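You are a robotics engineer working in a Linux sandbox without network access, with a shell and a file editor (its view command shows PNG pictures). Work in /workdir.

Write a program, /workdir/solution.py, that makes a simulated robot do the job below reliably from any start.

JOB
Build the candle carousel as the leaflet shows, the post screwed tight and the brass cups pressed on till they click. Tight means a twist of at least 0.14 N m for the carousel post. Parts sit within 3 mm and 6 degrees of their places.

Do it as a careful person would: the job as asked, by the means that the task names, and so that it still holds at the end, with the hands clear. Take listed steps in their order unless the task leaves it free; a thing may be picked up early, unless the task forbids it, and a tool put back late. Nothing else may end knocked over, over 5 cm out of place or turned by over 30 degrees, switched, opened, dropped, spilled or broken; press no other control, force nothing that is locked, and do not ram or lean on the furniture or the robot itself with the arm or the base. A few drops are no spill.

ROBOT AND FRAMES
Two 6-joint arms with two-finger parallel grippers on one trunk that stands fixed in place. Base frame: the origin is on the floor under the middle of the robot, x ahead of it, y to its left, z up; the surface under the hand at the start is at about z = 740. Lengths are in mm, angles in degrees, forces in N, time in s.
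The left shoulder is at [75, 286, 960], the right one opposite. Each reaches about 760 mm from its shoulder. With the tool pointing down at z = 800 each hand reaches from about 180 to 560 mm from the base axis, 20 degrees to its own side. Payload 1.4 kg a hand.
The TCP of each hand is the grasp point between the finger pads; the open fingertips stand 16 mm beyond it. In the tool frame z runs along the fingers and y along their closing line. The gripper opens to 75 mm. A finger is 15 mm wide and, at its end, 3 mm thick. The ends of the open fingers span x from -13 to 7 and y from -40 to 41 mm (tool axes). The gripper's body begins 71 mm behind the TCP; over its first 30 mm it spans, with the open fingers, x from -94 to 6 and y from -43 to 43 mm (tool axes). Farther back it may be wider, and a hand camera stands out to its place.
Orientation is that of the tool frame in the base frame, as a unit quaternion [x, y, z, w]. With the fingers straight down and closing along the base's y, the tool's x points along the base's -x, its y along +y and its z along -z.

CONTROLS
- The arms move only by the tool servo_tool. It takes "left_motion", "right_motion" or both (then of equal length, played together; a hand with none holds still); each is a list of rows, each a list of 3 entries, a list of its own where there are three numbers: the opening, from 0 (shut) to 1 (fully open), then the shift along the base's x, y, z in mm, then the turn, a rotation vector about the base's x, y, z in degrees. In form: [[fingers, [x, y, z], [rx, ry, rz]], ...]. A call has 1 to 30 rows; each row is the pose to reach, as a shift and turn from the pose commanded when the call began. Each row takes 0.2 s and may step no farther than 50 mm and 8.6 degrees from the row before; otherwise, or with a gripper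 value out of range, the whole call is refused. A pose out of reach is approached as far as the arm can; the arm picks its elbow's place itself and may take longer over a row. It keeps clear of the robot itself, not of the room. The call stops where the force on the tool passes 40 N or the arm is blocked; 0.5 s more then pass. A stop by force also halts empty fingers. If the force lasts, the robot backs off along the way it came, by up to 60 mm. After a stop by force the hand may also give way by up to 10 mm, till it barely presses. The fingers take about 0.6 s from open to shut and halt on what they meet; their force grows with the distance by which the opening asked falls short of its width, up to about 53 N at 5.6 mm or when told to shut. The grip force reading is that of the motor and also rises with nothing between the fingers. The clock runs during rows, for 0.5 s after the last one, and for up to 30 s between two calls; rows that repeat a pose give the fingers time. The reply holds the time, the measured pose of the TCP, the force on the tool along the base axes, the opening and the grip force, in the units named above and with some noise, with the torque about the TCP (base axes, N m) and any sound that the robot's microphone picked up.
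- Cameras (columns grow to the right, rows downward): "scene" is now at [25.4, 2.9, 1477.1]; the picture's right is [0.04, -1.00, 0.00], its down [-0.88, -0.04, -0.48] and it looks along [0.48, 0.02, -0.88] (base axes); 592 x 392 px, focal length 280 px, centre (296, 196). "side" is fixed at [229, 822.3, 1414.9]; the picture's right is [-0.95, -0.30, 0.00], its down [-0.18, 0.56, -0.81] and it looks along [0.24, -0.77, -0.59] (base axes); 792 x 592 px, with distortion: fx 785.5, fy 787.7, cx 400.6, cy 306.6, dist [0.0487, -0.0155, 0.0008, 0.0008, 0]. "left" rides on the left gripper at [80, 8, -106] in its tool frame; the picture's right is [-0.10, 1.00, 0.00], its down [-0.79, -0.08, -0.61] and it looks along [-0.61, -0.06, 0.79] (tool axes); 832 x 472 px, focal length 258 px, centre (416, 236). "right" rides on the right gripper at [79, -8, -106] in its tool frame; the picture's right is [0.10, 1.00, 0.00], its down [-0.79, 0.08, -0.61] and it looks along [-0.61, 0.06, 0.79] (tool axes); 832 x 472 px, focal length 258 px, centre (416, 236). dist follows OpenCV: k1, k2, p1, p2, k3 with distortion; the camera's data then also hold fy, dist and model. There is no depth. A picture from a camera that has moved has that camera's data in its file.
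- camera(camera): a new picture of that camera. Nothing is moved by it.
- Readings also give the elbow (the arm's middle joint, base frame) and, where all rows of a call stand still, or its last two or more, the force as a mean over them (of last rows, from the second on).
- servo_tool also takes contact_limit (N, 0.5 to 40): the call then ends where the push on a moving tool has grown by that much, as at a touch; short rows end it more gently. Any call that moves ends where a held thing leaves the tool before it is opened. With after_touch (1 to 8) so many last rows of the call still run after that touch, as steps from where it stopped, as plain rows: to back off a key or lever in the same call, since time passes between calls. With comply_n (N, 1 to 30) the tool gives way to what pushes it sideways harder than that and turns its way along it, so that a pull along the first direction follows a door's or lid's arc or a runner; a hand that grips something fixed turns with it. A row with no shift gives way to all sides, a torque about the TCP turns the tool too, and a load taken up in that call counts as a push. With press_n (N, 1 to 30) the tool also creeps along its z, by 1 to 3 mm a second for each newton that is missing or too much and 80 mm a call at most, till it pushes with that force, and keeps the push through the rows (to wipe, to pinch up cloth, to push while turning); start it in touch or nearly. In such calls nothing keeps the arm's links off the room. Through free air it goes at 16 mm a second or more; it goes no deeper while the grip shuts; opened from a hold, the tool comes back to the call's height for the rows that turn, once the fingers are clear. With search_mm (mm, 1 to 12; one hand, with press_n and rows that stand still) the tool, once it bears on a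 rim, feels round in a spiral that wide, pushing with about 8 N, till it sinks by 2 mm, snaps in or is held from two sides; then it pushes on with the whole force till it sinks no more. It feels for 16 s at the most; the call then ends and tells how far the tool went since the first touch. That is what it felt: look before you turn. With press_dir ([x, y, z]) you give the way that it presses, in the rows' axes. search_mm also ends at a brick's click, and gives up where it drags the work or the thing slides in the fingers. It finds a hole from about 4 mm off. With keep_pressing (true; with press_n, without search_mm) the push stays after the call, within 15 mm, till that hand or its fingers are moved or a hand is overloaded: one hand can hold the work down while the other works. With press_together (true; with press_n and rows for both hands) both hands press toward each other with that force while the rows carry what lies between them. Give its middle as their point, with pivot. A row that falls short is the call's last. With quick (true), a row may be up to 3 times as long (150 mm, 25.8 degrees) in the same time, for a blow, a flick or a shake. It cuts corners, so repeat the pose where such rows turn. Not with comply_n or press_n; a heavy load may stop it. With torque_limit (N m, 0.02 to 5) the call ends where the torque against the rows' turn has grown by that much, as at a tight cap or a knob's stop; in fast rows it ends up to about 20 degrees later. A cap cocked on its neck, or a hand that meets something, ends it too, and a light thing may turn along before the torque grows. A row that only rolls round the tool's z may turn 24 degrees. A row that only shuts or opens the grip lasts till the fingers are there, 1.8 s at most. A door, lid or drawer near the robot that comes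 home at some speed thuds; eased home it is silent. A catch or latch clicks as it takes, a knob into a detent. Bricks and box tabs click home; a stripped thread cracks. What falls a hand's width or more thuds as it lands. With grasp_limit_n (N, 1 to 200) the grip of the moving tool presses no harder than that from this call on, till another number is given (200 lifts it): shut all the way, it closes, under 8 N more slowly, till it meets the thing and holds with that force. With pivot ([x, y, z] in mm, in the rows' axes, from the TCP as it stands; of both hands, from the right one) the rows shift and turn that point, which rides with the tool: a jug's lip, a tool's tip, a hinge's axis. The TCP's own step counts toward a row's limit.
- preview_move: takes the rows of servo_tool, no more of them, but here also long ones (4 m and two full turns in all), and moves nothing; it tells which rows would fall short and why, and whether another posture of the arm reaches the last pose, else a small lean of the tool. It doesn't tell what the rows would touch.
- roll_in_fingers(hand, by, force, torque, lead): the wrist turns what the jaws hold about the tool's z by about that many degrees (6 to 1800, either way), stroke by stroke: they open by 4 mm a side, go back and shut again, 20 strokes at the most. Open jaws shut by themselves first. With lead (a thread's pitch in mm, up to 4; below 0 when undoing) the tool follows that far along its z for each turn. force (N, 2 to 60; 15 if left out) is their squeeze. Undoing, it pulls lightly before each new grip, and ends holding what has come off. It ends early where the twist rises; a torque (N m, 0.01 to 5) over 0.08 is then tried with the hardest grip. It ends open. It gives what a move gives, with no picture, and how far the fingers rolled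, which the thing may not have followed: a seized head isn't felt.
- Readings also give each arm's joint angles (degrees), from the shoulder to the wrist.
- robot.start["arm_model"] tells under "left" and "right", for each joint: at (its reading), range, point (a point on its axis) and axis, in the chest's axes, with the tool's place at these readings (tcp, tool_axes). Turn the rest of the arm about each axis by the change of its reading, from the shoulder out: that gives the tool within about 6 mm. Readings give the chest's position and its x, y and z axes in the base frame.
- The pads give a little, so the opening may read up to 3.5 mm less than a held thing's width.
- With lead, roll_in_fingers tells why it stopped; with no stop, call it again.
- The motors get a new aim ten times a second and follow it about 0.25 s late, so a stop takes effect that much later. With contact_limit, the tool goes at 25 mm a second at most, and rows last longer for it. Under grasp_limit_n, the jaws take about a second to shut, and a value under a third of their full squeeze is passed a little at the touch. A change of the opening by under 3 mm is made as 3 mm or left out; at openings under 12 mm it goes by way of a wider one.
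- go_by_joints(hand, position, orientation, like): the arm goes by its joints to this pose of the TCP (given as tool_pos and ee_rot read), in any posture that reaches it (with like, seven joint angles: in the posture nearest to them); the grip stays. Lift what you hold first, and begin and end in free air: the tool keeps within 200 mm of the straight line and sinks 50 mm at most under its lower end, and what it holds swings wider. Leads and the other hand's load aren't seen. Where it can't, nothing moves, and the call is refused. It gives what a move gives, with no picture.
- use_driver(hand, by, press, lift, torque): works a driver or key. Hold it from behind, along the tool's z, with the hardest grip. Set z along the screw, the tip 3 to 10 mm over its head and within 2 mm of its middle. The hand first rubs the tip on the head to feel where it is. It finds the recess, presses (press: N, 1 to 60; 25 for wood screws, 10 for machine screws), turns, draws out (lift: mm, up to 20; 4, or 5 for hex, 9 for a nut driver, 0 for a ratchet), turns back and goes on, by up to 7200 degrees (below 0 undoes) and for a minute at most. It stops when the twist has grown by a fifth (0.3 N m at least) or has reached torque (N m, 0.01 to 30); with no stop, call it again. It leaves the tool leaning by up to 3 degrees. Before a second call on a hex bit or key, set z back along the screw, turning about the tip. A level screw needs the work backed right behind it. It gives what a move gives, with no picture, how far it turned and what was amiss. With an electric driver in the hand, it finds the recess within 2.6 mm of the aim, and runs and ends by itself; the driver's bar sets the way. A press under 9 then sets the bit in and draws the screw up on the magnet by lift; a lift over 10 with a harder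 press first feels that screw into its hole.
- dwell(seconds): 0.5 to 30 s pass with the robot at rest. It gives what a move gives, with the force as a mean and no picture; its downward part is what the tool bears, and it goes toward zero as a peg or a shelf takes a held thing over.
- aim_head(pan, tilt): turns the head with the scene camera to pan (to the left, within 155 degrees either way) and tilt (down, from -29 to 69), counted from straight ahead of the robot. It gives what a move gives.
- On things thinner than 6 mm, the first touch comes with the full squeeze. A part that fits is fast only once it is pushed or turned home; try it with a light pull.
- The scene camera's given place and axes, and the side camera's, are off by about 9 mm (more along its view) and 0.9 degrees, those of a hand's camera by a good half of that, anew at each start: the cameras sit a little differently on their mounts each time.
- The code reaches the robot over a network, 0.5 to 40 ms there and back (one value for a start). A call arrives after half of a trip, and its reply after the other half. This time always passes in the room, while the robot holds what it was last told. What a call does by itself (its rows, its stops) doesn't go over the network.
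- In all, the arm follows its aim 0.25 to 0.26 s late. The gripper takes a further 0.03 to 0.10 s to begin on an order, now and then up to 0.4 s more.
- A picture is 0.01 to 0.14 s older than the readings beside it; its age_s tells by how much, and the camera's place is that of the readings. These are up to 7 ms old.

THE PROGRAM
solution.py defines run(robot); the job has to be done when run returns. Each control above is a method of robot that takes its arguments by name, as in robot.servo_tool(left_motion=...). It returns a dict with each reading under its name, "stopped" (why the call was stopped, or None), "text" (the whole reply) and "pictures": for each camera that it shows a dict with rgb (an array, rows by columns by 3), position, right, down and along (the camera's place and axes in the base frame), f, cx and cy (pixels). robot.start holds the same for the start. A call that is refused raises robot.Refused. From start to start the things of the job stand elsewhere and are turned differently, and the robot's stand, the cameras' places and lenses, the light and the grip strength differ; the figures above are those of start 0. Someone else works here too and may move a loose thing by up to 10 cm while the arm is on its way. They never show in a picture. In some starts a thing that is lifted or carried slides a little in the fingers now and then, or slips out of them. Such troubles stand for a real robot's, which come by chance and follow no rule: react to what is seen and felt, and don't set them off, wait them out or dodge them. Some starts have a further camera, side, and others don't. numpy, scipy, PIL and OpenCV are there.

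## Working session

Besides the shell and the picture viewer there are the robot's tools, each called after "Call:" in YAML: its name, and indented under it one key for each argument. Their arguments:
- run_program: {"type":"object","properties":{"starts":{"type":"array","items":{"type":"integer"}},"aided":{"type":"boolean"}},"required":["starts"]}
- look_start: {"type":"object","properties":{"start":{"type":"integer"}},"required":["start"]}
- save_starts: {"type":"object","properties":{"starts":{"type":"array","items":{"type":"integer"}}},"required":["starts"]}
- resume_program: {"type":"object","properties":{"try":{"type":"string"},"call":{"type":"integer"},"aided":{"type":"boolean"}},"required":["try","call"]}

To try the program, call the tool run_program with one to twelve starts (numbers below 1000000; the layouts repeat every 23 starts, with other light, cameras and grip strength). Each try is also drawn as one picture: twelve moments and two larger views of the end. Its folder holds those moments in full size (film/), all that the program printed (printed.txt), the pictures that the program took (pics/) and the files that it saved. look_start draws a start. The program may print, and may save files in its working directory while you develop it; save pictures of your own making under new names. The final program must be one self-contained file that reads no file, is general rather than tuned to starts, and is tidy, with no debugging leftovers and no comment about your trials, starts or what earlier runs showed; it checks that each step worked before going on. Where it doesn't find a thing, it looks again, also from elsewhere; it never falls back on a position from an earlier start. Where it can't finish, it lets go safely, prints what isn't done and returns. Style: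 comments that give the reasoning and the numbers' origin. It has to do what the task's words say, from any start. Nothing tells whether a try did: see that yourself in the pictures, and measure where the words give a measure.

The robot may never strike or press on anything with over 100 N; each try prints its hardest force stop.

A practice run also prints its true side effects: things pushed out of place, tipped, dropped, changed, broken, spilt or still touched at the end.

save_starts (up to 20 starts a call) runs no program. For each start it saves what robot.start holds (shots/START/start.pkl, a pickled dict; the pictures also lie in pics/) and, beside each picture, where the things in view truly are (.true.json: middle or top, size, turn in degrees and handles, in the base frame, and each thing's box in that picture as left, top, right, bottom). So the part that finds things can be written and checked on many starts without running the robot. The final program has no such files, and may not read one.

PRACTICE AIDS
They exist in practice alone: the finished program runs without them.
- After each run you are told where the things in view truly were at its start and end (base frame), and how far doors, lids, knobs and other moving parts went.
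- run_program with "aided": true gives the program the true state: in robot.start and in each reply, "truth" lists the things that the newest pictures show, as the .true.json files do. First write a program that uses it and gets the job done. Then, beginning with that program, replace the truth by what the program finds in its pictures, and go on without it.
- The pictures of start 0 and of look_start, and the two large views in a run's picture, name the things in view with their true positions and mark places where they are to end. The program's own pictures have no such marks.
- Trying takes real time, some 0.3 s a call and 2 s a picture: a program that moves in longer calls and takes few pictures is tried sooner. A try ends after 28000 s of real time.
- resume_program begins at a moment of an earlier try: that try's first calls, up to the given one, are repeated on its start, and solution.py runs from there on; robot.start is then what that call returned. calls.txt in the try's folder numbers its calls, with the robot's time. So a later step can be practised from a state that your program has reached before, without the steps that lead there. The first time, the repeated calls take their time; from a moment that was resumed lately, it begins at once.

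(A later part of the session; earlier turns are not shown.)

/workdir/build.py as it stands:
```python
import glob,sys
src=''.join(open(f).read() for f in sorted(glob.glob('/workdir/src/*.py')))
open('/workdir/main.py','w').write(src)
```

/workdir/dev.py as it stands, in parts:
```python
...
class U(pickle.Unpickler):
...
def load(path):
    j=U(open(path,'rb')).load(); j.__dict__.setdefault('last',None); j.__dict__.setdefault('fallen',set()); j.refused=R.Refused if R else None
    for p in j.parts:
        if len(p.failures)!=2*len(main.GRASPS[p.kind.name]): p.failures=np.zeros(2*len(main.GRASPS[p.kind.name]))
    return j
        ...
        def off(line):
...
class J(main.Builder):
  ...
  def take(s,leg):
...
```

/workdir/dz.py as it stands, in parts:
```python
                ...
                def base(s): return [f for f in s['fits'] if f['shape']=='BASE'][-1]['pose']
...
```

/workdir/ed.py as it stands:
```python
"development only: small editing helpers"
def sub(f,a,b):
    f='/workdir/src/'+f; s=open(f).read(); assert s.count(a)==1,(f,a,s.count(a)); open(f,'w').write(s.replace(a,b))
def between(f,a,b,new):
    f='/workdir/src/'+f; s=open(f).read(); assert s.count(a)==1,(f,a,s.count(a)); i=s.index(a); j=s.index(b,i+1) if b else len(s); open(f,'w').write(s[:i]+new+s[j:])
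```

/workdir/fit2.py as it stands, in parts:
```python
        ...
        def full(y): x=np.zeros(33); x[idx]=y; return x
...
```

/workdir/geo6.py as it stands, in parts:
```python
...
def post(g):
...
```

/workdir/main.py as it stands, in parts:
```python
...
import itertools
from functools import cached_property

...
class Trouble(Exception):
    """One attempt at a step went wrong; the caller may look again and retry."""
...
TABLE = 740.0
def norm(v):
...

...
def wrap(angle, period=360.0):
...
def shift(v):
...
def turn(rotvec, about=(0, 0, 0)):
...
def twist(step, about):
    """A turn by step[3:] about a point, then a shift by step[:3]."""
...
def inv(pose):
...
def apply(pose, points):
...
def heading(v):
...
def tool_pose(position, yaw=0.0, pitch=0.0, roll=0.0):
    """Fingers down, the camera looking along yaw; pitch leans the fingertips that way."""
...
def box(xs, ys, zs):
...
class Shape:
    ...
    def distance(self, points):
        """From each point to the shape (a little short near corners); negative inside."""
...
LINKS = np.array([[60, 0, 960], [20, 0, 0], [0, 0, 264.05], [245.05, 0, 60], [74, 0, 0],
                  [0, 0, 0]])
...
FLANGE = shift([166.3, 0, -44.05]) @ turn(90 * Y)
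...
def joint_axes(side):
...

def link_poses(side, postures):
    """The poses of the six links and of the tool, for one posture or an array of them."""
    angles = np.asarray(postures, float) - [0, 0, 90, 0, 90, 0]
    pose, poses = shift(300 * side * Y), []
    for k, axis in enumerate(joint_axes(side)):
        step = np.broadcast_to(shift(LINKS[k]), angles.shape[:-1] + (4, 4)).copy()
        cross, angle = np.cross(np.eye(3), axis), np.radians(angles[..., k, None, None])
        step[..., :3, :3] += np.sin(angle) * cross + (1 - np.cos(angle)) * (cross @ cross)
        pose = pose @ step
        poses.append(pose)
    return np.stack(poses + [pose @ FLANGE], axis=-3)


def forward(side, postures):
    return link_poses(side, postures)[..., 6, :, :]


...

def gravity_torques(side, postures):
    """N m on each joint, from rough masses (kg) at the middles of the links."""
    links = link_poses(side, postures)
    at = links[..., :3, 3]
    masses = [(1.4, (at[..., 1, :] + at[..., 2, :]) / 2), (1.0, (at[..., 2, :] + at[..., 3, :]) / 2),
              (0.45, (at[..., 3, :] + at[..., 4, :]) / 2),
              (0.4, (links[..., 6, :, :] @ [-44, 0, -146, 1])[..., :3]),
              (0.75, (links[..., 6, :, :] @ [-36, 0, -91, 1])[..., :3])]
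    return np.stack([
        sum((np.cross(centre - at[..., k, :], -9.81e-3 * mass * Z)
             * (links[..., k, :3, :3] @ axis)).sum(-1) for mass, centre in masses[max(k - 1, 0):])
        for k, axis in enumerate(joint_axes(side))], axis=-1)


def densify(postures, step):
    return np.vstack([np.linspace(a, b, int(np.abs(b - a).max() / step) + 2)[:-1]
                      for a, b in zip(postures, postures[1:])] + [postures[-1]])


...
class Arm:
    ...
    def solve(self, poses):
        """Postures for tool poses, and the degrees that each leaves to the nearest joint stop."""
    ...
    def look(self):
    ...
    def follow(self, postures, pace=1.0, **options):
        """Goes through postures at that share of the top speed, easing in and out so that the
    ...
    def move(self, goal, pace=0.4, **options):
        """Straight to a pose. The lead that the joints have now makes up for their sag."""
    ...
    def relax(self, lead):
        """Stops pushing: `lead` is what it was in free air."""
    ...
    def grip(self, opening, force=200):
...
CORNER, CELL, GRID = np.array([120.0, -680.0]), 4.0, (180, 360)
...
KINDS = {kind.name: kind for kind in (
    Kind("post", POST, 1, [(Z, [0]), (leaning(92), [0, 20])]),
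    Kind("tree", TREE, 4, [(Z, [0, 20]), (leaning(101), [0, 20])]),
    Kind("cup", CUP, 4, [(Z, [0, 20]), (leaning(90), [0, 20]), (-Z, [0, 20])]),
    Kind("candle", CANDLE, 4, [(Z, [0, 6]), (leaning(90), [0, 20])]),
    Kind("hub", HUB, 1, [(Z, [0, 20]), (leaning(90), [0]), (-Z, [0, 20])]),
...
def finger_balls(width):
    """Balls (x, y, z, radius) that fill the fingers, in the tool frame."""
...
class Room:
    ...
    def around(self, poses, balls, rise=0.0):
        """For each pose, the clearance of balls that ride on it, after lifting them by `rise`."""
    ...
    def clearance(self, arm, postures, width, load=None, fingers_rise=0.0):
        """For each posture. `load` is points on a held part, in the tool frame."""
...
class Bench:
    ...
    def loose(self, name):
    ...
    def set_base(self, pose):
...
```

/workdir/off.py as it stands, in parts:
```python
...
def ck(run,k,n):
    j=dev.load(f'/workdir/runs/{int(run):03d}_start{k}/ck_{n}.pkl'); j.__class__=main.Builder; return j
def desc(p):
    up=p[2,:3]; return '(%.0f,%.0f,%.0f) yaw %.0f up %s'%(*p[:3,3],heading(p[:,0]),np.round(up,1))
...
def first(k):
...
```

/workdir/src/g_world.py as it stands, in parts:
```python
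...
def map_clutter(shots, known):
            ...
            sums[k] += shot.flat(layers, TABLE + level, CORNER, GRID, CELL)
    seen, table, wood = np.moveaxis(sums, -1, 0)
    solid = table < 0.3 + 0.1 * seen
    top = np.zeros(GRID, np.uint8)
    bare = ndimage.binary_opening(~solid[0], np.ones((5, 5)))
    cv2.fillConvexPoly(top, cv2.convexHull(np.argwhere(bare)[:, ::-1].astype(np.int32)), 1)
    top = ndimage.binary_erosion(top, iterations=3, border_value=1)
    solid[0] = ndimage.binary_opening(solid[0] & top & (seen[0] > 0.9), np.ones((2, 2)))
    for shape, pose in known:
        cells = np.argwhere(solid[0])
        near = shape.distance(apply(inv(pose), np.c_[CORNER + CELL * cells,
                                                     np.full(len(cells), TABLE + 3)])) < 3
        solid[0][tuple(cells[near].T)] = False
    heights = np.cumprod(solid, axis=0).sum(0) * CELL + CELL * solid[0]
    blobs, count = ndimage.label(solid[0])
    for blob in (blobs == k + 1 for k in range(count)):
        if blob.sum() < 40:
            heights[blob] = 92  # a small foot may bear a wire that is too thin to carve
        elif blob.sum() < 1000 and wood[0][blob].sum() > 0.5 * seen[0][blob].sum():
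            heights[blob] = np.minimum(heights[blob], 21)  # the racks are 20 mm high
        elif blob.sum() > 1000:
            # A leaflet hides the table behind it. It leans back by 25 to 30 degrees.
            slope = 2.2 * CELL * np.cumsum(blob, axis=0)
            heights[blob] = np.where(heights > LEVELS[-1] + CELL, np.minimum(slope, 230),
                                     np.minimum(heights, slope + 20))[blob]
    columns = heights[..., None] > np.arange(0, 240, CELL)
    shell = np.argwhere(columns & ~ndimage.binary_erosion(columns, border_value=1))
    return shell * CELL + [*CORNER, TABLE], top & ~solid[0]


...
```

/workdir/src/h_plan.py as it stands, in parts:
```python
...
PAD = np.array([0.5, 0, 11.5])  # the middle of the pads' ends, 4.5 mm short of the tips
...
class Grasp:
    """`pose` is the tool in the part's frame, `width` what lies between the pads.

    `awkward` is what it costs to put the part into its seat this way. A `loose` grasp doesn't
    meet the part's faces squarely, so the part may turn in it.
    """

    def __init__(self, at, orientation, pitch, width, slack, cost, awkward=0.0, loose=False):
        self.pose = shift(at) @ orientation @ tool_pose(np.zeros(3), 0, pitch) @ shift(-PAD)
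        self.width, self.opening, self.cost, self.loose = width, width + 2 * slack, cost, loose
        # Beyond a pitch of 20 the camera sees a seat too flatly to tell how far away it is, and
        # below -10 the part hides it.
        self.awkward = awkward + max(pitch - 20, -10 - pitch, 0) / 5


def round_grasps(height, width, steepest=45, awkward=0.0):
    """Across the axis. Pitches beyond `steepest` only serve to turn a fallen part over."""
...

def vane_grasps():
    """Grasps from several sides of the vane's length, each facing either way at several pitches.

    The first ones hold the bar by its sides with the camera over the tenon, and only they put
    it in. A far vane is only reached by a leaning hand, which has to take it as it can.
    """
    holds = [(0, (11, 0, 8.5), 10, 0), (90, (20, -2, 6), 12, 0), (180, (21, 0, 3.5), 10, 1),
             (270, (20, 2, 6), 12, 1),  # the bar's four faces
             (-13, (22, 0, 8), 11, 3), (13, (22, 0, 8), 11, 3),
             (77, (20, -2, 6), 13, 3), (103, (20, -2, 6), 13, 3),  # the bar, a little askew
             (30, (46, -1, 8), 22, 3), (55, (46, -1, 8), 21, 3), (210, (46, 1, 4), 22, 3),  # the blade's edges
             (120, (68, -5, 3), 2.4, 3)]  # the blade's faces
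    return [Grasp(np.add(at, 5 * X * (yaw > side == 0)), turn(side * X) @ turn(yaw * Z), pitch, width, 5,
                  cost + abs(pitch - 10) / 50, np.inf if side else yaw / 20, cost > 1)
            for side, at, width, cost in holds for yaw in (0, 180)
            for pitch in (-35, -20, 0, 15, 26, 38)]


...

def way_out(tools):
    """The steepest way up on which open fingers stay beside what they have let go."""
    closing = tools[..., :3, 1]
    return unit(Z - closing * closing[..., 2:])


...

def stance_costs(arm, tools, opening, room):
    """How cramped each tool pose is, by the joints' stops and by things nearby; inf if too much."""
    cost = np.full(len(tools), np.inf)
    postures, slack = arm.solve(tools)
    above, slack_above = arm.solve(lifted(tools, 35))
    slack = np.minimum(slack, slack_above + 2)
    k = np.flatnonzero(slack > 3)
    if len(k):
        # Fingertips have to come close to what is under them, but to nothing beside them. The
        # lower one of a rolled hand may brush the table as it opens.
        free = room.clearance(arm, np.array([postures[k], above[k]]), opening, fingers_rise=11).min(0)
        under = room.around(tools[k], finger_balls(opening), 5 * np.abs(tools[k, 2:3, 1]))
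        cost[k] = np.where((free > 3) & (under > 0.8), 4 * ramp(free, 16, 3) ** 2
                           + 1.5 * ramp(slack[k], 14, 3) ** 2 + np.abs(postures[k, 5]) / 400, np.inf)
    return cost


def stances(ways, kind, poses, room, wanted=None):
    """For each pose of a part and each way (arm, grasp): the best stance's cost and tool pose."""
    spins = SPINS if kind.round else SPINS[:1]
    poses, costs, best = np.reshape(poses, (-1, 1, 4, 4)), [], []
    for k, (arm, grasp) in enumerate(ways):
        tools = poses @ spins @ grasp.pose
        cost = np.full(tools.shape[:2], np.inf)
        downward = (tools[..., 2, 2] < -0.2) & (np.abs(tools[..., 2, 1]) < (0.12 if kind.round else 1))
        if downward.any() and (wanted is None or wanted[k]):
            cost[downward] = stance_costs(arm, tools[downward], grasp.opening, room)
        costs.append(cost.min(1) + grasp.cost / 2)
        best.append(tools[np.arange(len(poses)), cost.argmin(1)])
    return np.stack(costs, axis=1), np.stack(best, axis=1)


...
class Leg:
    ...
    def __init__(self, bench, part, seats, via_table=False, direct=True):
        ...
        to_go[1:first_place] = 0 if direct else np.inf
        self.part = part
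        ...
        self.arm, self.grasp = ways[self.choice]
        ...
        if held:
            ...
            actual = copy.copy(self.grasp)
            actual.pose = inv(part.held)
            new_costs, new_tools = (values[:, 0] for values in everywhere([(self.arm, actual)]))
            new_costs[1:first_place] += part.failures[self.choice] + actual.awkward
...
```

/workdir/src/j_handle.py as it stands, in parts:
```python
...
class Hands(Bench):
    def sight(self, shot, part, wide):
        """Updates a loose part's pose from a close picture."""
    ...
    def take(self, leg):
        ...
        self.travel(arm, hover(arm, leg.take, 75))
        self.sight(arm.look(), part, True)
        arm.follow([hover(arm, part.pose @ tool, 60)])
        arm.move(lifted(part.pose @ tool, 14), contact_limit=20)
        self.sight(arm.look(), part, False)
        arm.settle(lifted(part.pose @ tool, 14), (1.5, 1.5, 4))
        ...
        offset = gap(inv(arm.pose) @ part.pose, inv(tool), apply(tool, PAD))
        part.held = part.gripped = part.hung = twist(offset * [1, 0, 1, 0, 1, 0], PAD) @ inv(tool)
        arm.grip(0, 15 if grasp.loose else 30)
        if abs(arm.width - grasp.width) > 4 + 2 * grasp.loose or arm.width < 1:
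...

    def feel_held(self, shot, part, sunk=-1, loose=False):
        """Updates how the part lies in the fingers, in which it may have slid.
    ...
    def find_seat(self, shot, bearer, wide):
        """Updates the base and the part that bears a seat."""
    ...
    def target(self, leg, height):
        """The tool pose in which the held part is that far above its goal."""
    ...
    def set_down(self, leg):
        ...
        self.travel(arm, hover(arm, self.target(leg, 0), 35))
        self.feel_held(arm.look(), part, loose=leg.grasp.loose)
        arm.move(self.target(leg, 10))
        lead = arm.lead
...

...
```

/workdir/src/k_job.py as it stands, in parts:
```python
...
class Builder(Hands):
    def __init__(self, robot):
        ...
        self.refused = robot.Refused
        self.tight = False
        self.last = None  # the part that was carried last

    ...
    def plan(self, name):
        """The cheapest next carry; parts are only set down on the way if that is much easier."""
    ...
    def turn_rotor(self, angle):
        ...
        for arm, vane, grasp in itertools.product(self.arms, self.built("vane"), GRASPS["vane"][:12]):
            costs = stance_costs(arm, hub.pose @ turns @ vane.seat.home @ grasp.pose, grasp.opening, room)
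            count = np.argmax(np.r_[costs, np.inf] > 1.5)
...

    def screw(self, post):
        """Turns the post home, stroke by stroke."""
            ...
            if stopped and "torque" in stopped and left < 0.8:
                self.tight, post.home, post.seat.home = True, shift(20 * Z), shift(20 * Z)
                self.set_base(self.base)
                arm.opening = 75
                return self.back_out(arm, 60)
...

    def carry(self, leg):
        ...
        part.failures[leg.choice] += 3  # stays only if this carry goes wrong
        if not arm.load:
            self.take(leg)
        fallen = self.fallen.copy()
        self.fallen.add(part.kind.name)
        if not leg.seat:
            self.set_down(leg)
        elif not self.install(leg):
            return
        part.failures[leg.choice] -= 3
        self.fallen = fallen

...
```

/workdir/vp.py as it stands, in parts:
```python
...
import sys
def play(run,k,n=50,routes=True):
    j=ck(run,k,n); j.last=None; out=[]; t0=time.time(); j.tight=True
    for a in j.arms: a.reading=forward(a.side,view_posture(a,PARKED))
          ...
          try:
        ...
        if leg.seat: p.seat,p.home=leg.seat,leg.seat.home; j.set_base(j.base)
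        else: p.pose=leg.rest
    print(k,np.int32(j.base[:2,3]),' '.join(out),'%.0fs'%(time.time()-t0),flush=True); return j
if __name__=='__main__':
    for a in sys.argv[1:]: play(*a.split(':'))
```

```bash
cd /workdir; export OMP_NUM_THREADS=1 OPENBLAS_NUM_THREADS=1; cat > e.py <<'E'
from ed import *
between('g_world.py','''    for shape, pose in known:
        cells = np.argwhere(solid[0])''','''        elif blob.sum() < 1000 and''','''    cells = np.argwhere(solid[0])
    feet = np.c_[CORNER + CELL * cells, np.full(len(cells), TABLE + 3)]
    apart = np.full(GRID, np.inf)  # from the nearest known part
    apart[tuple(cells.T)] = np.min([shape.distance(apply(inv(pose), feet))
                                    for shape, pose in known], axis=0)
    solid[0] &= apart >= 3
    heights = np.cumprod(solid, axis=0).sum(0) * CELL + CELL * solid[0]
    blobs, count = ndimage.label(solid[0])
    for blob in (blobs == k + 1 for k in range(count)):
        if blob.sum() < 40:
            # A small foot may bear a wire that is too thin to carve; by a part it is its shadow.
            heights[blob] = 92 * (apart[blob].min() > 18)
''')
between('h_plan.py','def vane_grasps():','def way_out','''def far_grasps(height, width, rolls):
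    """For bringing a round part nearer: the higher up it is held and the more the hand is rolled,
    the farther the hand can lean before its camera meets the table."""
    return [Grasp(height * Z, turn(roll * X), pitch, width, 7, 3 + abs(roll) / 24, np.inf, True)
            for roll in rolls for pitch in (45, 50)]


def vane_grasps():
    """Grasps from the sides of the vane's length, each facing either way at several pitches.

    The first ones hold the bar by its sides with the camera over the tenon, and only they put
    it in. A far vane is only reached by a leaning hand, which has to take it as it can.
    """
    square = [(0, 0, (11, 0, 8.5), 10), (0, 180, (16, 0, 8.5), 10)] + [
        (side, yaw, at, width) for side, at, width in
        ((90, (20, -2, 6), 12), (180, (21, 0, 3.5), 10), (270, (20, 2, 6), 12)) for yaw in (0, 180)]
    grasps = [Grasp(at, turn(side * X) @ turn(yaw * Z), pitch, width, 5,
                    (side > 90) + abs(pitch - 10) / 50, np.inf if side else yaw / 20)
              for side, yaw, at, width in square for pitch in (-35, -20, 0, 15, 26, 38)]
    askew = [(side, yaw, (22, 0, 8), 11, 5, (-20, 0, 15, 26))  # upright in the rack
             for side in (-13, 13) for yaw in (0, 180)]
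    askew += [(side, yaw + skew, at, width, 5 + abs(skew) / 4, (15, 26, 38, 44))  # as it lies
              for side, at, width in ((83, (22, -2, 6), 12), (33, (24, -1, 8), 13),
                                      (210, (24, 1, 4), 13))
              for yaw in (0, 180) for skew in (-18, 0, 18)]
    askew += [(81, yaw, (0, -5, z), 9, 5, (15, 26, 38))  # on its side, by the tenon's ends
              for yaw, z in ((90, -8.8), (-90, -12))]
    return grasps + [Grasp(at, turn(side * X) @ turn(yaw * Z), pitch, width, slack,
                           3 + abs(pitch - 10) / 50 + (yaw % 180 > 0), np.inf, True)
                     for side, yaw, at, width, slack, pitches in askew for pitch in pitches]


# Trees are held by their widest tier, the post by its neck. A candle is best held low: with a
# longer lever it turns in the fingers when its foot rubs on the cup.
GRASPS = {"post": round_grasps(90, 19.5),
          "tree": round_grasps(14, 28.5) + far_grasps(28, 23.4, (-12, 0, 12)),
          "cup": round_grasps(10, 24) + far_grasps(17, 24, (-24, -12, 12, 24)),
          "candle": round_grasps(27, 14, 60) + round_grasps(45, 14, 60, 2.5),
          "hub": round_grasps(18, 56),
          "vane": vane_grasps()}


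''')
sub('h_plan.py','''        downward = (tools[..., 2, 2] < -0.2) & (np.abs(tools[..., 2, 1]) < (0.12 if kind.round else 1))
''','''        # The closing line's slope: a rolling part is taken squarely, a loose grasp nearly so.
        slope = 0.45 if grasp.loose else 0.12 if kind.round else 1
        downward = (tools[..., 2, 2] < -0.2) & (np.abs(tools[..., 2, 1]) < slope)
''')
sub('h_plan.py','''            actual.pose = inv(part.held)
''','''            actual.pose, actual.loose = inv(part.held), kind.round and actual.loose
''')
sub('j_handle.py','''        self.sight(arm.look(), part, True)
        arm.follow(''','''        self.sight(arm.look(), part, True)
        if arm.solve(part.pose @ tool)[1] < -2:
            raise Trouble(f"a {part.kind.name} lies beyond the reach of this grasp")
        arm.follow(''')
sub('j_handle.py','''        self.feel_held(arm.look(), part, loose=leg.grasp.loose)
        arm.move(self.target(leg, 10))''','''        self.feel_held(arm.look(), part)
        arm.move(self.target(leg, 10))''')
sub('k_job.py','''        if not arm.load:
            self.take(leg)
        fallen = self.fallen.copy()
        self.fallen.add(part.kind.name)
''','''        fallen = self.fallen.copy()
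        if not arm.load:
            self.take(leg)
        self.fallen.add(part.kind.name)
        if leg.grasp.loose:  # the part may have turned in the fingers, which calls for a new plan
            self.feel_held(arm.look(), part, loose=True)
            leg = self.plan(part.kind.name)
''')
sub('k_job.py','''        self.tight = False
''','''        self.tight = self.slid = False
''')
sub('k_job.py','''                self.tight, post.home, post.seat.home = True, shift(20 * Z), shift(20 * Z)
                self.set_base(self.base)
''','''                post.home = post.seat.home = shift(20 * Z)
                self.set_base(self.base)
                self.tight = not self.slide_base(arm)  # sliding calls for one more stroke
''')
sub('k_job.py','''    def screw(self, post):''','''    def slide_base(self, arm):
        """With open fingers round the post: slides the base, once and by 40 mm at the most, if
        some of its seats are too near the robot or too far off. Returns whether it did."""
        middle = self.base[:3, 3]
        wanted = np.clip(np.clip(middle[0], 330, 430) - middle[0], -38, 38)
        things = np.vstack([self.clutter] + [apply(part.pose, part.shape.skin)
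                                             for part in self.parts if not part.seat])
        ways = [way for way in box(wanted * np.array([1, 0.75, 0.5]), (0, -12, 12), (0,))
                if norm((things - middle - way)[:, :2]).min() > 110]
        if self.slid or abs(wanted) < 25 or not ways:
            return False
        self.slid, lead, start = True, arm.lead, arm.pose
        arm.grip(0, 40)
        arm.move(shift(ways[0]) @ start, 0.15)
        arm.relax(lead)
        arm.grip(45)
        self.set_base(shift((arm.pose - start)[:3, 3] * [1, 1, 0]) @ self.base)
        self.find_seat(arm.look(), None, True)
        return True

    def screw(self, post):''')
E
python e.py; python build.py
sed -i "s/j.__dict__.setdefault('last',None);/j.__dict__.setdefault('last',None); j.__dict__.setdefault('slid',False);/" dev.py
python - <<'E'
s=open('/workdir/dev.py').read()
s=s.replace("    return j\ndef save","""    c=j.clutter; tall=c[c[:,2]>740+86]; pts=np.vstack([main.apply(p.pose,p.shape.skin) for p in j.parts if p.kind.name in('vane','candle') and not p.seat]+[np.zeros((1,3))])
    bad=tall[main.cKDTree(pts[:,:2]).query(tall[:,:2])[0]<20]
    if len(bad) and int(path.split('runs/')[1][:3])<36: j.clutter=c[~((main.cKDTree(bad[:,:2]).query(c[:,:2])[0]<1)&(c[:,2]>741))]
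    return j
def save""")
open('/workdir/dev.py','w').write(s)
E
cat > t3.py <<'E'
from off import *
import sys
for k in range(23):
    j=first(k); kind=KINDS['vane']; ways=j.ways('vane'); n=len(ways)//2
    j.parts=j.loose('vane')
    for p in j.parts:
        room=j.room(*j.parts); c=stances(ways,kind,[p.pose],room)[0][0]
        sq=min(c[:48].min(),c[n:n+48].min())
        if sq<2.2: continue
        m=apply(p.pose,(24,0,6))
        print(k,np.int32(m[:2]),'%.1f |'%sq,*['%s%d:%.1f'%('lr'[i//n],i%n,c[i]) for i in c.argsort()[:5] if np.isfinite(c[i])],flush=True)
print(n)
E
python t3.py
```

```text
0 [635 111] inf | l79:2.8
0 [602 216] inf |
1 [584  73] inf | l141:2.7 l87:3.2
2 [670 286] inf | l73:2.3 l74:2.4 l65:3.1 l66:3.8 l67:5.9
3 [536  77] inf | l140:2.3 l85:2.3 l83:2.4 l86:2.4 l141:2.5
4 [566 415] inf | l139:2.1 l84:2.2 l140:2.2 l64:2.3 l85:2.3
5 [558 166] inf | l66:5.0
6 [646  69] inf |
6 [613 253] inf | l66:4.0
6 [547 216] inf | l68:1.8 l69:1.9 l80:2.0 l70:2.0 l64:2.2
8 [653 155] inf |
9 [600  22] inf | l87:2.5
9 [418 371] 3.0 | l138:2.7 l15:3.0 l16:3.2 l13:3.9 l12:4.7
10 [680 395] inf | l87:2.5
10 [626 192] inf | l137:2.7
11 [659 306] inf | l66:5.4
12 [632 441] inf |
13 [622 228] inf | l141:2.4
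16 [588 -68] inf | r140:2.6
16 [614 209] inf | l54:1.9 l55:1.9 l49:2.0 l48:2.1
16 [625  88] inf |
17 [685 376] inf |
19 [668 260] 3.5 | l74:2.6 l17:3.5 l70:5.7
142
```

```bash
cd /workdir; export OMP_NUM_THREADS=1 OPENBLAS_NUM_THREADS=1; cat > t3.py <<'E'
from off import *
import sys
for k,at in [(0,(602,216)),(0,(635,111)),(5,(558,166)),(6,(646,69)),(6,(613,253)),(8,(653,155)),(11,(659,306)),(12,(632,441)),(16,(625,88)),(17,(685,376))]:
    j=first(k); p=min(j.loose('vane'),key=lambda p:norm(apply(p.pose,(24,0,6))[:2]-at)); j.parts=j.loose('vane'); room=j.room(*j.parts); arm=j.arms[0]
    out=[]
    for i,g in enumerate(GRASPS['vane']):
        if i<136: continue
        t=(p.pose@g.pose)[None]; q,s=arm.solve(t)
        if s[0]<-25 or abs(q[0,5])>100: continue
        out.append('%d: s%.0f e%.0f f%.1f u%.1f'%(i,s[0],q[0,2],room.clearance(arm,q,g.opening,fingers_rise=11)[0],room.around(t,finger_balls(g.opening),5*np.abs(t[:,2:3,1]))[0]))
    print(k,at,np.round(p.pose[2,:],2),'rel %.0f'%wrap(heading(p.pose[:,0])-heading(p.pose[:3,3]-arm.shoulder)),*out)
E
python t3.py
```

```text
0 (602, 216) [  0.1  -1.    0.2 744.8] rel 92 139: s-18 e14 f10.1 u1.4 140: s21 e53 f11.1 u0.7 141: s47 e79 f10.6 u0.2
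0 (635, 111) [  0.1  -1.    0.2 743.4] rel -111 136: s-18 e14 f6.1 u-0.0 137: s-18 e14 f9.2 u-0.6 138: s28 e60 f1.7 u-1.0
5 (558, 166) [  0.1  -0.9   0.3 745.3] rel 76 139: s-18 e14 f11.1 u1.1 140: s29 e61 f10.9 u0.4 141: s53 e85 f10.3 u-0.2
6 (646, 69) [  0.2  -0.9   0.3 741.9] rel -77 136: s-18 e14 f6.2 u-2.8 137: s20 e52 f6.8 u-3.3 138: s44 e76 f-13.7 u-3.6
6 (613, 253) [  0.1  -1.    0.2 747.4] rel 74 139: s-18 e14 f13.1 u4.2 140: s19 e51 f1.3 u3.6 141: s45 e77 f2.7 u3.1
8 (653, 155) [  0.1  -1.    0.2 744.3] rel -102 136: s-18 e14 f7.9 u1.1 137: s-18 e14 f10.8 u0.5 138: s32 e64 f10.4 u0.1
11 (659, 306) [  0.1  -1.    0.2 745.5] rel 52 139: s-18 e14 f3.1 u2.4 140: s4 e36 f-18.4 u1.8 141: s32 e64 f-13.7 u1.3
12 (632, 441) [  0.1  -1.    0.1 744.6] rel 88 139: s-19 e13 f6.9 u1.7 140: s-5 e27 f11.5 u1.1 141: s33 e65 f3.6 u0.7
16 (625, 88) [  0.1  -1.    0.2 743.5] rel -81 136: s-17 e15 f8.0 u0.4 137: s13 e45 f10.0 u-0.2 138: s42 e74 f4.9 u-0.7
17 (685, 376) [  0.1  -1.    0.2 744. ] rel -93 136: s-18 e14 f7.5 u0.8 137: s-7 e25 f10.6 u0.2 138: s34 e66 f10.1 u-0.2
```

```bash
cd /workdir; export OMP_NUM_THREADS=1 OPENBLAS_NUM_THREADS=1; cat > e.py <<'E'
from ed import *
sub('h_plan.py','def stance_costs(arm, tools, opening, room):','def stance_costs(arm, tools, grasp, room):')
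sub('h_plan.py','''        # lower one of a rolled hand may brush the table as it opens.
        free = room.clearance(arm, np.array([postures[k], above[k]]), opening, fingers_rise=11).min(0)
        under = room.around(tools[k], finger_balls(opening), 5 * np.abs(tools[k, 2:3, 1]))
''','''        # lower one of a rolled hand may brush the table as it opens, and so may a loose grasp.
        free = room.clearance(arm, np.array([postures[k], above[k]]), grasp.opening,
                              fingers_rise=11).min(0)
        under = room.around(tools[k], finger_balls(grasp.opening),
                            5 * np.abs(tools[k, 2:3, 1]) + 5 * grasp.loose)
''')
sub('h_plan.py','stance_costs(arm, tools[downward], grasp.opening, room)','stance_costs(arm, tools[downward], grasp, room)')
sub('k_job.py','vane.seat.home @ grasp.pose, grasp.opening, room)','vane.seat.home @ grasp.pose, grasp, room)')
between('h_plan.py','''    `awkward` is what it costs''','''        self.width, self.opening''','''    `awkward` is what it costs to put the part into its seat this way. A `loose` grasp only
    serves to bring it nearer, and the part may turn in it. One that comes at a `skew` to the
    part's faces turns it by `squaring` (in the tool frame) as the fingers shut.
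    """

    def __init__(self, at, orientation, pitch, width, slack, cost, awkward=0.0, loose=False,
                 skew=0.0):
        square, self.pose = (shift(at) @ orientation @ tool_pose(np.zeros(3), yaw, pitch)
                             @ shift(-PAD) for yaw in (0, skew))
        self.squaring = inv(square) @ self.pose
''')
between('h_plan.py','''    askew = [(side, yaw, (22''','''# Trees are held by''','''    loose = [(side, yaw, 0, (22, 0, 8), 11, (-20, 0, 15, 26))  # upright in the rack
             for side in (-13, 13) for yaw in (0, 180)]
    loose += [(side, yaw, skew, at, width, (15, 26, 38, 44)) for side, at, width, skews in (
        (83, (22, -2, 6), 12, (-32, -16, 0, 16, 32)), (33, (24, -1, 8), 13, (-32, -16, 0, 16, 32)),
        (210, (24, 1, 4), 13, (-25, 0, 25))) for yaw in (0, 180) for skew in skews]  # as it lies
    loose += [(81, yaw, 0, (0, -5, z), 9, (15, 26, 32, 38))  # on its side, by the tenon's ends
              for yaw, z in ((90, -8.8), (-90, -12))]
    return grasps + [Grasp(at, turn(side * X) @ turn(yaw * Z), pitch, width, 5 + abs(skew) / 4,
                           3 + abs(pitch - 10) / 50 + abs(skew) / 16 + (yaw % 180 > 0),
                           np.inf, True, skew)
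                     for side, yaw, skew, at, width, pitches in loose for pitch in pitches]


''')
sub('j_handle.py','''        part.held = part.gripped = part.hung = twist(offset * [1, 0, 1, 0, 1, 0], PAD) @ inv(tool)
''','''        part.held = twist(offset * [1, 0, 1, 0, 1, 0], PAD) @ grasp.squaring @ inv(tool)
        part.gripped = part.hung = part.held
''')
E
python e.py; python build.py
cat > t3.py <<'E'
from off import *
import sys
for k in range(23):
    j=first(k); kind=KINDS['vane']; ways=j.ways('vane'); n=len(ways)//2
    j.parts=j.loose('vane')
    for p in j.parts:
        room=j.room(*j.parts); c=stances(ways,kind,[p.pose],room)[0][0]
        sq=min(c[:48].min(),c[n:n+48].min())
        if sq<2.2: continue
        m=apply(p.pose,(24,0,6))
        print(k,np.int32(m[:2]),'%.1f |'%sq,*['%s%d:%.1f'%('lr'[i//n],i%n,c[i]) for i in c.argsort()[:5] if np.isfinite(c[i])],flush=True)
print(n)
E
python t3.py
```

```text
0 [635 111] inf | l91:3.2 l86:3.4 l170:3.6 l87:4.3
0 [602 216] inf | l173:2.7 l174:2.9 l175:3.0 l102:4.6 l103:4.9
1 [584  73] inf | l174:2.5 l175:2.7 l102:2.9 l103:3.4 l99:3.6
2 [670 286] inf | l77:2.3 l78:2.4 l81:2.8 l82:3.0 l65:3.0
3 [536  77] inf | l173:2.3 l97:2.3 l174:2.4 l95:2.4 l98:2.4
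4 [566 415] inf | l172:2.1 l173:2.2 l96:2.2 l174:2.3 l97:2.3
5 [558 166] inf | l173:2.8 l174:2.9 l175:3.1 l65:3.2 l66:3.4
6 [646  69] inf | l169:4.2
6 [613 253] inf | l66:3.4 l65:4.0 l70:4.2
6 [547 216] inf | l72:1.8 l73:1.9 l92:2.0 l74:2.0 l68:2.2
8 [653 155] inf | l170:2.9 l171:3.0 l87:3.4
9 [600  22] inf | l99:2.8 l102:2.9 l103:3.0 r175:4.2 r67:6.1
9 [418 371] 3.0 | l171:2.7 l15:3.0 l170:3.1 l16:3.2 l13:3.9
10 [680 395] inf | l99:2.5 l103:3.1 l102:4.3
10 [626 192] inf | l169:2.7 l170:2.8 l171:2.9 l86:3.2 l87:4.3
11 [659 306] inf | l66:3.1 l65:3.6 l67:3.8
12 [632 441] inf | l174:2.8 l175:5.9
13 [622 228] inf | l174:2.3 l175:2.4 l66:3.4
16 [588 -68] inf | r173:2.6 r174:2.7 r66:3.1
16 [614 209] inf | l54:1.9 l55:1.9 l49:2.0 l48:2.1
16 [625  88] inf | l169:3.1 l170:3.2 l171:5.2 l82:6.7
17 [685 376] inf | l170:3.0 l171:3.1
19 [668 260] 3.5 | l78:2.5 l66:3.2 l17:3.5 l67:3.7 l74:5.7
176
```

```bash
cd /workdir; export OMP_NUM_THREADS=1 OPENBLAS_NUM_THREADS=1; cat > e.py <<'E'
from ed import *
between('k_job.py','    def slide_base(self, arm):','    def screw(self, post):','''    def base_shift(self):
        """A free way, of 40 mm at the most, for a base with seats too near or too far; or None."""
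        middle = self.base[:3, 3]
        wanted = np.clip(np.clip(middle[0], 330, 430) - middle[0], -38, 38)
        things = np.vstack([self.clutter] + [apply(part.pose, part.shape.skin)
                                             for part in self.parts if not part.seat])
        ways = box(wanted * np.array([1, 0.75, 0.5]), (0, -12, 12), (0,))
        return next((way for way in ways
                     if abs(wanted) > 25 and norm((things - middle - way)[:, :2]).min() > 110), None)

    def slide_base(self, arm):
        """With open fingers round the post: makes that shift, once. Returns whether it did."""
        way = self.base_shift()
        if self.slid or way is None:
            return False
        self.slid, lead, start = True, arm.lead, arm.pose
        arm.grip(0, 40)
        arm.move(shift(way) @ start, 0.15)
        arm.relax(lead)
        arm.grip(45)
        self.set_base(shift((arm.pose - start)[:3, 3] * [1, 1, 0]) @ self.base)
        self.find_seat(arm.look(), None, True)
        return True

''')
E
python e.py; python build.py
python - <<'E'
s=open('/workdir/vp.py').read()
s=s.replace("def play(run,k,n=50,routes=True):\n    j=ck(run,k,n);","def play(k,run=None,n=50,routes=True):\n    j=ck(run,k,n) if run else first(k);")
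s=s.replace("        else: p.pose=leg.rest\n","""        else: p.pose=leg.rest
        if leg.seat and name=='post':
            p.home=shift(20*Z); w=j.base_shift(); j.set_base(j.base if w is None else shift(w)@j.base); out+=[] if w is None else ['S%d,%d'%tuple(w[:2])]
""")
s=s.replace("' '.join(out)","' '.join(o for o in out if not re.match(r'.*=[23]\\.\\d$',o))").replace("import sys","import sys,re")
open('/workdir/vp.py','w').write(s)
E
(python -m cProfile -o prof.out vp.py 17 > o1.txt 2>&1 &  python vp.py 19 13 > o2.txt 2>&1; wait); cat o1.txt o2.txt; python -c "
import pstats; pstats.Stats('prof.out').sort_stats('tottime').print_stats(12)" | tail -18 | cut -c1-150
```

```text
17 [460  43] por6=4.4 S-38,0 trr2=4.0 trr3=4.1 trr22>7.7 trr20>8.3 cur7>5.0 car5>4.3 car5>4.3 v5l170>17.6 v4l4=4.1 T40 v2l4=4.1 T60 v5r15>6.9 v5l4=4.1 T60 v1l15>6.8 v1l4=4.0 T60 v0l23>10.2 v0r15>7.0 v0l4=4.2 198s
19 [316  39] S38,0 cur1>6.7 v1l15>5.3 v3l17>11.1 v4l4=4.2 v0l21>8.9 v0l16>6.1 v3r15>5.4 v5l15>8.7 v5r15>6.0 T30 v2l175>11.4 197s
13 [ 449 -102] por7>4.7 trr6>5.0 cur19>9.1 v0l20>5.8 v3l9>5.2 v4l8>6.1 v5l10>7.4 v5r2=4.1 T40 v1l23>9.1 v1r15>5.9 T60 v2l174>11.1 140s
   Ordered by: internal time
   List reduced from 2643 to 12 due to restriction <12>

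   ncalls  tottime  percall  cumtime  percall filename:lineno(function)
   123339   49.584    0.000   64.327    0.001 /workdir/main.py:1152(from_things)
  1832680   10.192    0.000   10.192    0.000 {method 'reduce' of 'numpy.ufunc' objects}
    41186    9.743    0.000   35.209    0.001 /workdir/main.py:533(link_poses)
   857870    8.271    0.000   54.001    0.000 /workdir/main.py:584(<genexpr>)
    23796    4.419    0.000   71.338    0.003 /workdir/main.py:1160(around)
19108575/19107260    3.166    0.000    3.167    0.000 {built-in method builtins.len}
```

```bash
cd /workdir; export OMP_NUM_THREADS=1 OPENBLAS_NUM_THREADS=1; python - <<'E'
import main,numpy as np,pickle
q=np.random.default_rng(0).uniform(0,90,(5,6)); pickle.dump((q,[(main.link_poses(s,q),main.gravity_torques(s,q),main.gravity_torques(s,q[0])) for s in (1,-1)]),open('/tmp/ref.pkl','wb'))
E
cat > e.py <<'E'
from ed import *
between('d_arm.py','def link_poses(side, postures):','def forward(','''@cache
def joint_terms(side):
    """A joint's pose on the link before it is terms[0] + sin * terms[1] + (1 - cos) * terms[2]."""
    cross = np.pad(np.cross(np.eye(3), joint_axes(side)[:, None]), ((0, 0), (0, 1), (0, 1)))
    return np.array([shift(link) for link in LINKS]), cross, cross @ cross


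def link_poses(side, postures):
    """The poses of the six links and of the tool, for one posture or an array of them."""
    angles = np.radians(np.subtract(postures, [0, 0, 90, 0, 90, 0]))[..., None, None]
    terms = joint_terms(side)
    steps = terms[0] + np.sin(angles) * terms[1] + (1 - np.cos(angles)) * terms[2]
    poses = list(itertools.accumulate([shift(300 * side * Y), *np.moveaxis(steps, -3, 0), FLANGE],
                                      np.matmul))
    return np.stack(poses[1:], axis=-3)


''')
between('d_arm.py','def gravity_torques(side, postures):','def densify(','''def gravity_torques(side, postures):
    """N m on each joint, from rough masses (kg) at the middles of the links and in the hand."""
    links = link_poses(side, postures)
    at = links[..., :6, :2, 3]
    centres = np.concatenate([(at[..., 1:4, :] + at[..., 2:5, :]) / 2, np.array(
        [[-44, 0, -146, 1], [-36, 0, -91, 1]]) @ links[..., 6, :2, :].swapaxes(-1, -2)], axis=-2)
    borne = np.triu(np.ones((6, 5)), -1) * [1.4, 1.0, 0.45, 0.4, 0.75]  # by each joint
    levers = 9.81e-3 * (borne @ centres - borne.sum(1)[:, None] * at)
    axes = (links[..., :6, :2, :3] * joint_axes(side)[:, None]).sum(-1)
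    return axes[..., 1] * levers[..., 0] - axes[..., 0] * levers[..., 1]


''')
sub('a_frames.py','from functools import cached_property','from functools import cache, cached_property')
E
python e.py; python build.py; python - <<'E'
import main,numpy as np,pickle
q,r=pickle.load(open('/tmp/ref.pkl','rb'))
for s,(a,b,c) in zip((1,-1),r): print(abs(main.link_poses(s,q)-a).max(),abs(main.gravity_torques(s,q)-b).max(),abs(main.gravity_torques(s,q[0])-c).max())
E
rm -f stop.txt
```

```text
0.0 1.7763568394002505e-15 8.881784197001252e-16
0.0 1.7763568394002505e-15 8.881784197001252e-16
```

Call:
run_program:
  starts: [1,6,13,17,19]

```text
start 1: the program ran to its end; ended at 1794 s after 1083 calls; force stops 0; side effects: none; picture: runs/036_start1/film.png
truly, at the start (base frame, mm): carousel base middle [450.0, -5.0, 757.0], turned -90.0 degrees; red taper candle middle [540.0, -201.0, 785.0], turned -89.0 degrees; wax fir tree middle [286.0, -150.0, 768.0], turned 39.0 degrees; red taper candle middle [541.0, -246.0, 785.0], turned -89.0 degrees; wax fir tree middle [409.0, -147.0, 768.0], turned 135.0 degrees; red taper candle middle [542.0, -291.0, 785.0], turned -89.0 degrees; wax fir tree middle [404.0, -200.0, 768.0], turned -164.0 degrees; red taper candle middle [542.0, -336.0, 785.0], turned -89.0 degrees; wax fir tree middle [364.0, -296.0, 768.0], turned 32.0 degrees; rotor hub middle [282.0, 90.0, 755.0], turned -90.0 degrees; rotor vane middle [592.0, 93.0, 750.0], turned 82.0 degrees; rotor vane middle [274.0, 194.0, 750.0], turned 113.0 degrees; rotor vane middle [588.0, 351.0, 750.0], turned -95.0 degrees; rotor vane middle [434.0, 178.0, 764.0], turned -90.0 degrees; rotor vane middle [490.0, 178.0, 764.0], turned -90.0 degrees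; rotor vane middle [362.0, 268.0, 750.0], turned 75.0 degrees
truly, at the end (base frame, mm): carousel base middle [457.0, -15.0, 757.0], turned -115.0 degrees; red taper candle middle [528.0, -48.0, 811.0], turned -99.0 degrees; wax fir tree middle [406.0, -34.0, 783.0], turned 84.0 degrees; red taper candle middle [424.0, -86.0, 811.0], turned -40.0 degrees; wax fir tree middle [439.0, 35.0, 783.0], turned -93.0 degrees; red taper candle middle [387.0, 17.0, 811.0], turned -47.0 degrees; wax fir tree middle [508.0, 4.0, 783.0], turned -33.0 degrees; red taper candle middle [490.0, 56.0, 811.0], turned -51.0 degrees; wax fir tree middle [476.0, -66.0, 783.0], turned 9.0 degrees; rotor hub middle [457.0, -15.0, 903.0], turned 29.0 degrees; rotor vane middle [401.0, -46.0, 918.0], turned -151.0 degrees; rotor vane middle [512.0, -49.0, 918.0], turned -31.0 degrees; rotor vane middle [513.0, 15.0, 918.0], turned 29.0 degrees; rotor vane middle [402.0, 18.0, 918.0], turned 149.0 degrees; rotor vane middle [458.0, 49.0, 918.0], turned 89.0 degrees; rotor vane middle [456.0, -80.0, 918.0], turned -91.0 degrees
Trouble: row 1 steps farther than a row can; nothing moved
built [1, 4, 4, 4, 1, 6]

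start 6: the program ran to its end; ended at 1698 s after 969 calls; force stops 0; side effects: none; picture: runs/036_start6/film.png
truly, at the start (base frame, mm): carousel base middle [472.0, -97.0, 757.0], turned -88.0 degrees; red taper candle middle [525.0, -304.0, 785.0], turned -81.0 degrees; wax fir tree middle [259.0, -337.0, 768.0], turned -147.0 degrees; red taper candle middle [532.0, -348.0, 785.0], turned -81.0 degrees; wax fir tree middle [612.0, -160.0, 768.0], turned 168.0 degrees; red taper candle middle [539.0, -392.0, 785.0], turned -81.0 degrees; wax fir tree middle [257.0, -108.0, 768.0], turned 118.0 degrees; red taper candle middle [546.0, -437.0, 785.0], turned -81.0 degrees; wax fir tree middle [355.0, -431.0, 768.0], turned -79.0 degrees; rotor hub middle [280.0, 9.0, 755.0], turned -58.0 degrees; rotor vane middle [627.0, 270.0, 750.0], turned 68.0 degrees; rotor vane middle [490.0, 196.0, 764.0], turned 90.0 degrees; rotor vane middle [560.0, 234.0, 750.0], turned 73.0 degrees; rotor vane middle [425.0, 66.0, 750.0], turned -15.0 degrees; rotor vane middle [264.0, 153.0, 750.0], turned 41.0 degrees; rotor vane middle [641.0, 48.0, 750.0], turned -93.0 degrees
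truly, at the end (base frame, mm): carousel base middle [456.0, -97.0, 757.0], turned -85.0 degrees; red taper candle middle [463.0, -175.0, 811.0], turned -60.0 degrees; wax fir tree middle [491.0, -56.0, 783.0], turned 14.0 degrees; red taper candle middle [534.0, -90.0, 811.0], turned -42.0 degrees; wax fir tree middle [422.0, -138.0, 783.0], turned -150.0 degrees; red taper candle middle [379.0, -104.0, 811.0], turned -47.0 degrees; wax fir tree middle [499.0, -131.0, 783.0], turned 63.0 degrees; red taper candle middle [449.0, -19.0, 811.0], turned -20.0 degrees; wax fir tree middle [415.0, -62.0, 783.0], turned 34.0 degrees; rotor hub middle [456.0, -97.0, 903.0], turned 127.0 degrees; rotor vane middle [481.0, -38.0, 918.0], turned 67.0 degrees; rotor vane middle [495.0, -148.0, 918.0], turned -53.0 degrees; rotor vane middle [520.0, -89.0, 918.0], turned 7.0 degrees; rotor vane middle [393.0, -104.0, 918.0], turned -173.0 degrees; rotor vane middle [431.0, -156.0, 918.0], turned -113.0 degrees; rotor vane middle [418.0, -46.0, 918.0], turned 127.0 degrees
Trouble: a vane is not where it was
built [1, 4, 4, 4, 1, 6]

start 13: the program ran to its end; ended at 2117 s after 1210 calls; force stops 0; side effects: none; picture: runs/036_start13/film.png
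truly, at the start (base frame, mm): carousel base middle [450.0, -105.0, 757.0], turned -90.0 degrees; red taper candle middle [560.0, -305.0, 785.0], turned -90.0 degrees; wax fir tree middle [290.0, -139.0, 768.0], turned 147.0 degrees; red taper candle middle [560.0, -350.0, 785.0], turned -90.0 degrees; wax fir tree middle [652.0, -401.0, 768.0], turned -53.0 degrees; red taper candle middle [560.0, -395.0, 785.0], turned -90.0 degrees; wax fir tree middle [507.0, -335.0, 768.0], turned -90.0 degrees; red taper candle middle [561.0, -440.0, 785.0], turned -90.0 degrees; wax fir tree middle [405.0, -423.0, 768.0], turned 137.0 degrees; rotor hub middle [278.0, -64.0, 755.0], turned -70.0 degrees; rotor vane middle [455.0, 204.0, 764.0], turned 90.0 degrees; rotor vane middle [511.0, 204.0, 764.0], turned 90.0 degrees; rotor vane middle [567.0, 204.0, 764.0], turned 90.0 degrees; rotor vane middle [556.0, 42.0, 750.0], turned 147.0 degrees; rotor vane middle [355.0, 44.0, 750.0], turned -170.0 degrees; rotor vane middle [635.0, 241.0, 750.0], turned 69.0 degrees
truly, at the end (base frame, mm): carousel base middle [451.0, -105.0, 757.0], turned -88.0 degrees; red taper candle middle [454.0, -183.0, 811.0], turned -66.0 degrees; wax fir tree middle [490.0, -142.0, 783.0], turned 113.0 degrees; red taper candle middle [528.0, -103.0, 811.0], turned -65.0 degrees; wax fir tree middle [414.0, -145.0, 783.0], turned -5.0 degrees; red taper candle middle [448.0, -28.0, 811.0], turned -47.0 degrees; wax fir tree middle [411.0, -68.0, 783.0], turned -1.0 degrees; red taper candle middle [373.0, -109.0, 811.0], turned -57.0 degrees; wax fir tree middle [487.0, -66.0, 783.0], turned -78.0 degrees; rotor hub middle [451.0, -106.0, 903.0], turned -21.0 degrees; rotor vane middle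 [510.0, -129.0, 918.0], turned -21.0 degrees; rotor vane middle [391.0, -82.0, 918.0], turned 159.0 degrees; rotor vane middle [460.0, -169.0, 918.0], turned -81.0 degrees; rotor vane middle [501.0, -66.0, 918.0], turned 39.0 degrees; rotor vane middle [400.0, -145.0, 918.0], turned -141.0 degrees; rotor vane middle [441.0, -42.0, 918.0], turned 99.0 degrees
Trouble: a tree slipped out of the right hand
Trouble: a cup is not where it was
Trouble: the fingers closed to 0.0 mm on a vane
Trouble: a vane lies beyond the reach of this grasp
Trouble: a vane is not where it was
Trouble: a vane is not where it was
Trouble: no hand can bring a vane to its seat
built [1, 4, 4, 4, 1, 6]

start 17: the program ran to its end; ended at 1967 s after 1207 calls; force stops 0; side effects: none; picture: runs/036_start17/film.png
truly, at the start (base frame, mm): carousel base middle [500.0, 45.0, 757.0], turned -90.0 degrees; red taper candle middle [557.0, -148.0, 785.0], turned -83.0 degrees; wax fir tree middle [727.0, -244.0, 768.0], turned -174.0 degrees; red taper candle middle [562.0, -193.0, 785.0], turned -83.0 degrees; wax fir tree middle [367.0, -233.0, 768.0], turned 21.0 degrees; red taper candle middle [567.0, -238.0, 785.0], turned -83.0 degrees; wax fir tree middle [673.0, 0.0, 768.0], turned -168.0 degrees; red taper candle middle [572.0, -282.0, 785.0], turned -83.0 degrees; wax fir tree middle [433.0, -108.0, 768.0], turned -131.0 degrees; rotor hub middle [318.0, 215.0, 755.0], turned 23.0 degrees; rotor vane middle [484.0, 346.0, 764.0], turned 90.0 degrees; rotor vane middle [540.0, 346.0, 764.0], turned 90.0 degrees; rotor vane middle [687.0, 357.0, 750.0], turned -82.0 degrees; rotor vane middle [352.0, 327.0, 750.0], turned 103.0 degrees; rotor vane middle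 [540.0, 228.0, 764.0], turned -90.0 degrees; rotor vane middle [631.0, 191.0, 750.0], turned 174.0 degrees
truly, at the end (base frame, mm): carousel base middle [509.0, 40.0, 757.0], turned -111.0 degrees; red taper candle middle [537.0, 113.0, 811.0], turned -53.0 degrees; wax fir tree middle [530.0, -10.0, 783.0], turned -135.0 degrees; red taper candle middle [581.0, 12.0, 811.0], turned -41.0 degrees; wax fir tree middle [459.0, 18.0, 783.0], turned 158.0 degrees; red taper candle middle [480.0, -33.0, 811.0], turned -44.0 degrees; wax fir tree middle [558.0, 62.0, 783.0], turned -8.0 degrees; red taper candle middle [436.0, 68.0, 811.0], turned -49.0 degrees; wax fir tree middle [487.0, 89.0, 783.0], turned -152.0 degrees; rotor hub middle [509.0, 40.0, 903.0], turned 14.0 degrees; rotor vane middle [553.0, -6.0, 918.0], turned -46.0 degrees; rotor vane middle [446.0, 25.0, 918.0], turned -166.0 degrees; rotor vane middle [687.0, 357.0, 750.0], turned -82.0 degrees; rotor vane middle [464.0, 87.0, 918.0], turned 134.0 degrees; rotor vane middle [571.0, 56.0, 918.0], turned 14.0 degrees; rotor vane middle [491.0, -21.0, 918.0], turned -106.0 degrees
Trouble: a cup is not where it was
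Trouble: a cup is not where it was
Trouble: no hand can bring a vane to its seat
Trouble: no hand can bring a vane to its seat
Trouble: no hand can bring a vane to its seat
Trouble: no hand can bring a vane to its seat
Trouble: no hand can bring a vane to its seat
Trouble: no hand can bring a vane to its seat
stopped [1, 4, 4, 4, 1, 5]

start 19: the program ran to its end; ended at 1954 s after 1198 calls; force stops 1, the hardest at 40 N; side effects: wk wick4 tipped; wk wick4 was pushed out of place; picture: runs/036_start19/film.png
truly, at the start (base frame, mm): carousel base middle [280.0, 38.0, 757.0], turned 91.0 degrees; red taper candle middle [466.0, -218.0, 785.0], turned -93.0 degrees; wax fir tree middle [280.0, -293.0, 768.0], turned 1.0 degrees; red taper candle middle [463.0, -263.0, 785.0], turned -93.0 degrees; wax fir tree middle [519.0, -59.0, 768.0], turned 10.0 degrees; red taper candle middle [460.0, -308.0, 785.0], turned -93.0 degrees; wax fir tree middle [532.0, -206.0, 768.0], turned 99.0 degrees; red taper candle middle [458.0, -353.0, 785.0], turned -93.0 degrees; wax fir tree middle [530.0, -268.0, 768.0], turned -80.0 degrees; rotor hub middle [438.0, -54.0, 755.0], turned -178.0 degrees; rotor vane middle [516.0, 65.0, 750.0], turned -31.0 degrees; rotor vane middle [440.0, 335.0, 750.0], turned 31.0 degrees; rotor vane middle [692.0, 258.0, 750.0], turned 17.0 degrees; rotor vane middle [245.0, 267.0, 750.0], turned 115.0 degrees; rotor vane middle [421.0, 174.0, 764.0], turned -92.0 degrees; rotor vane middle [510.0, 158.0, 750.0], turned 0.0 degrees
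truly, at the end (base frame, mm): carousel base middle [294.0, 40.0, 757.0], turned 91.0 degrees; red taper candle middle [372.0, 41.0, 811.0], turned -80.0 degrees; wax fir tree middle [332.0, 79.0, 783.0], turned 112.0 degrees; red taper candle middle [295.0, -38.0, 811.0], turned 34.0 degrees; wax fir tree middle [256.0, 1.0, 783.0], turned 178.0 degrees; red taper candle middle [216.0, 38.0, 811.0], turned 72.0 degrees; wax fir tree middle [333.0, 2.0, 783.0], turned 139.0 degrees; red taper candle middle [292.0, 117.0, 811.0], turned -23.0 degrees; wax fir tree middle [251.0, 86.0, 783.0], turned 30.0 degrees; rotor hub middle [294.0, 40.0, 903.0], turned 145.0 degrees; rotor vane middle [347.0, 3.0, 918.0], turned -35.0 degrees; rotor vane middle [299.0, 103.0, 918.0], turned 85.0 degrees; rotor vane middle [352.0, 67.0, 918.0], turned 25.0 degrees; rotor vane middle [241.0, 76.0, 918.0], turned 145.0 degrees; rotor vane middle [288.0, -24.0, 918.0], turned -95.0 degrees; rotor vane middle [236.0, 12.0, 918.0], turned -155.0 degrees
Trouble: a cup slipped out of the right hand
Trouble: a hub is not where it was
Trouble: a vane lies beyond the reach of this grasp
Trouble: the fingers closed to 5.7 mm on a vane
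built [1, 4, 4, 4, 1, 6]
```

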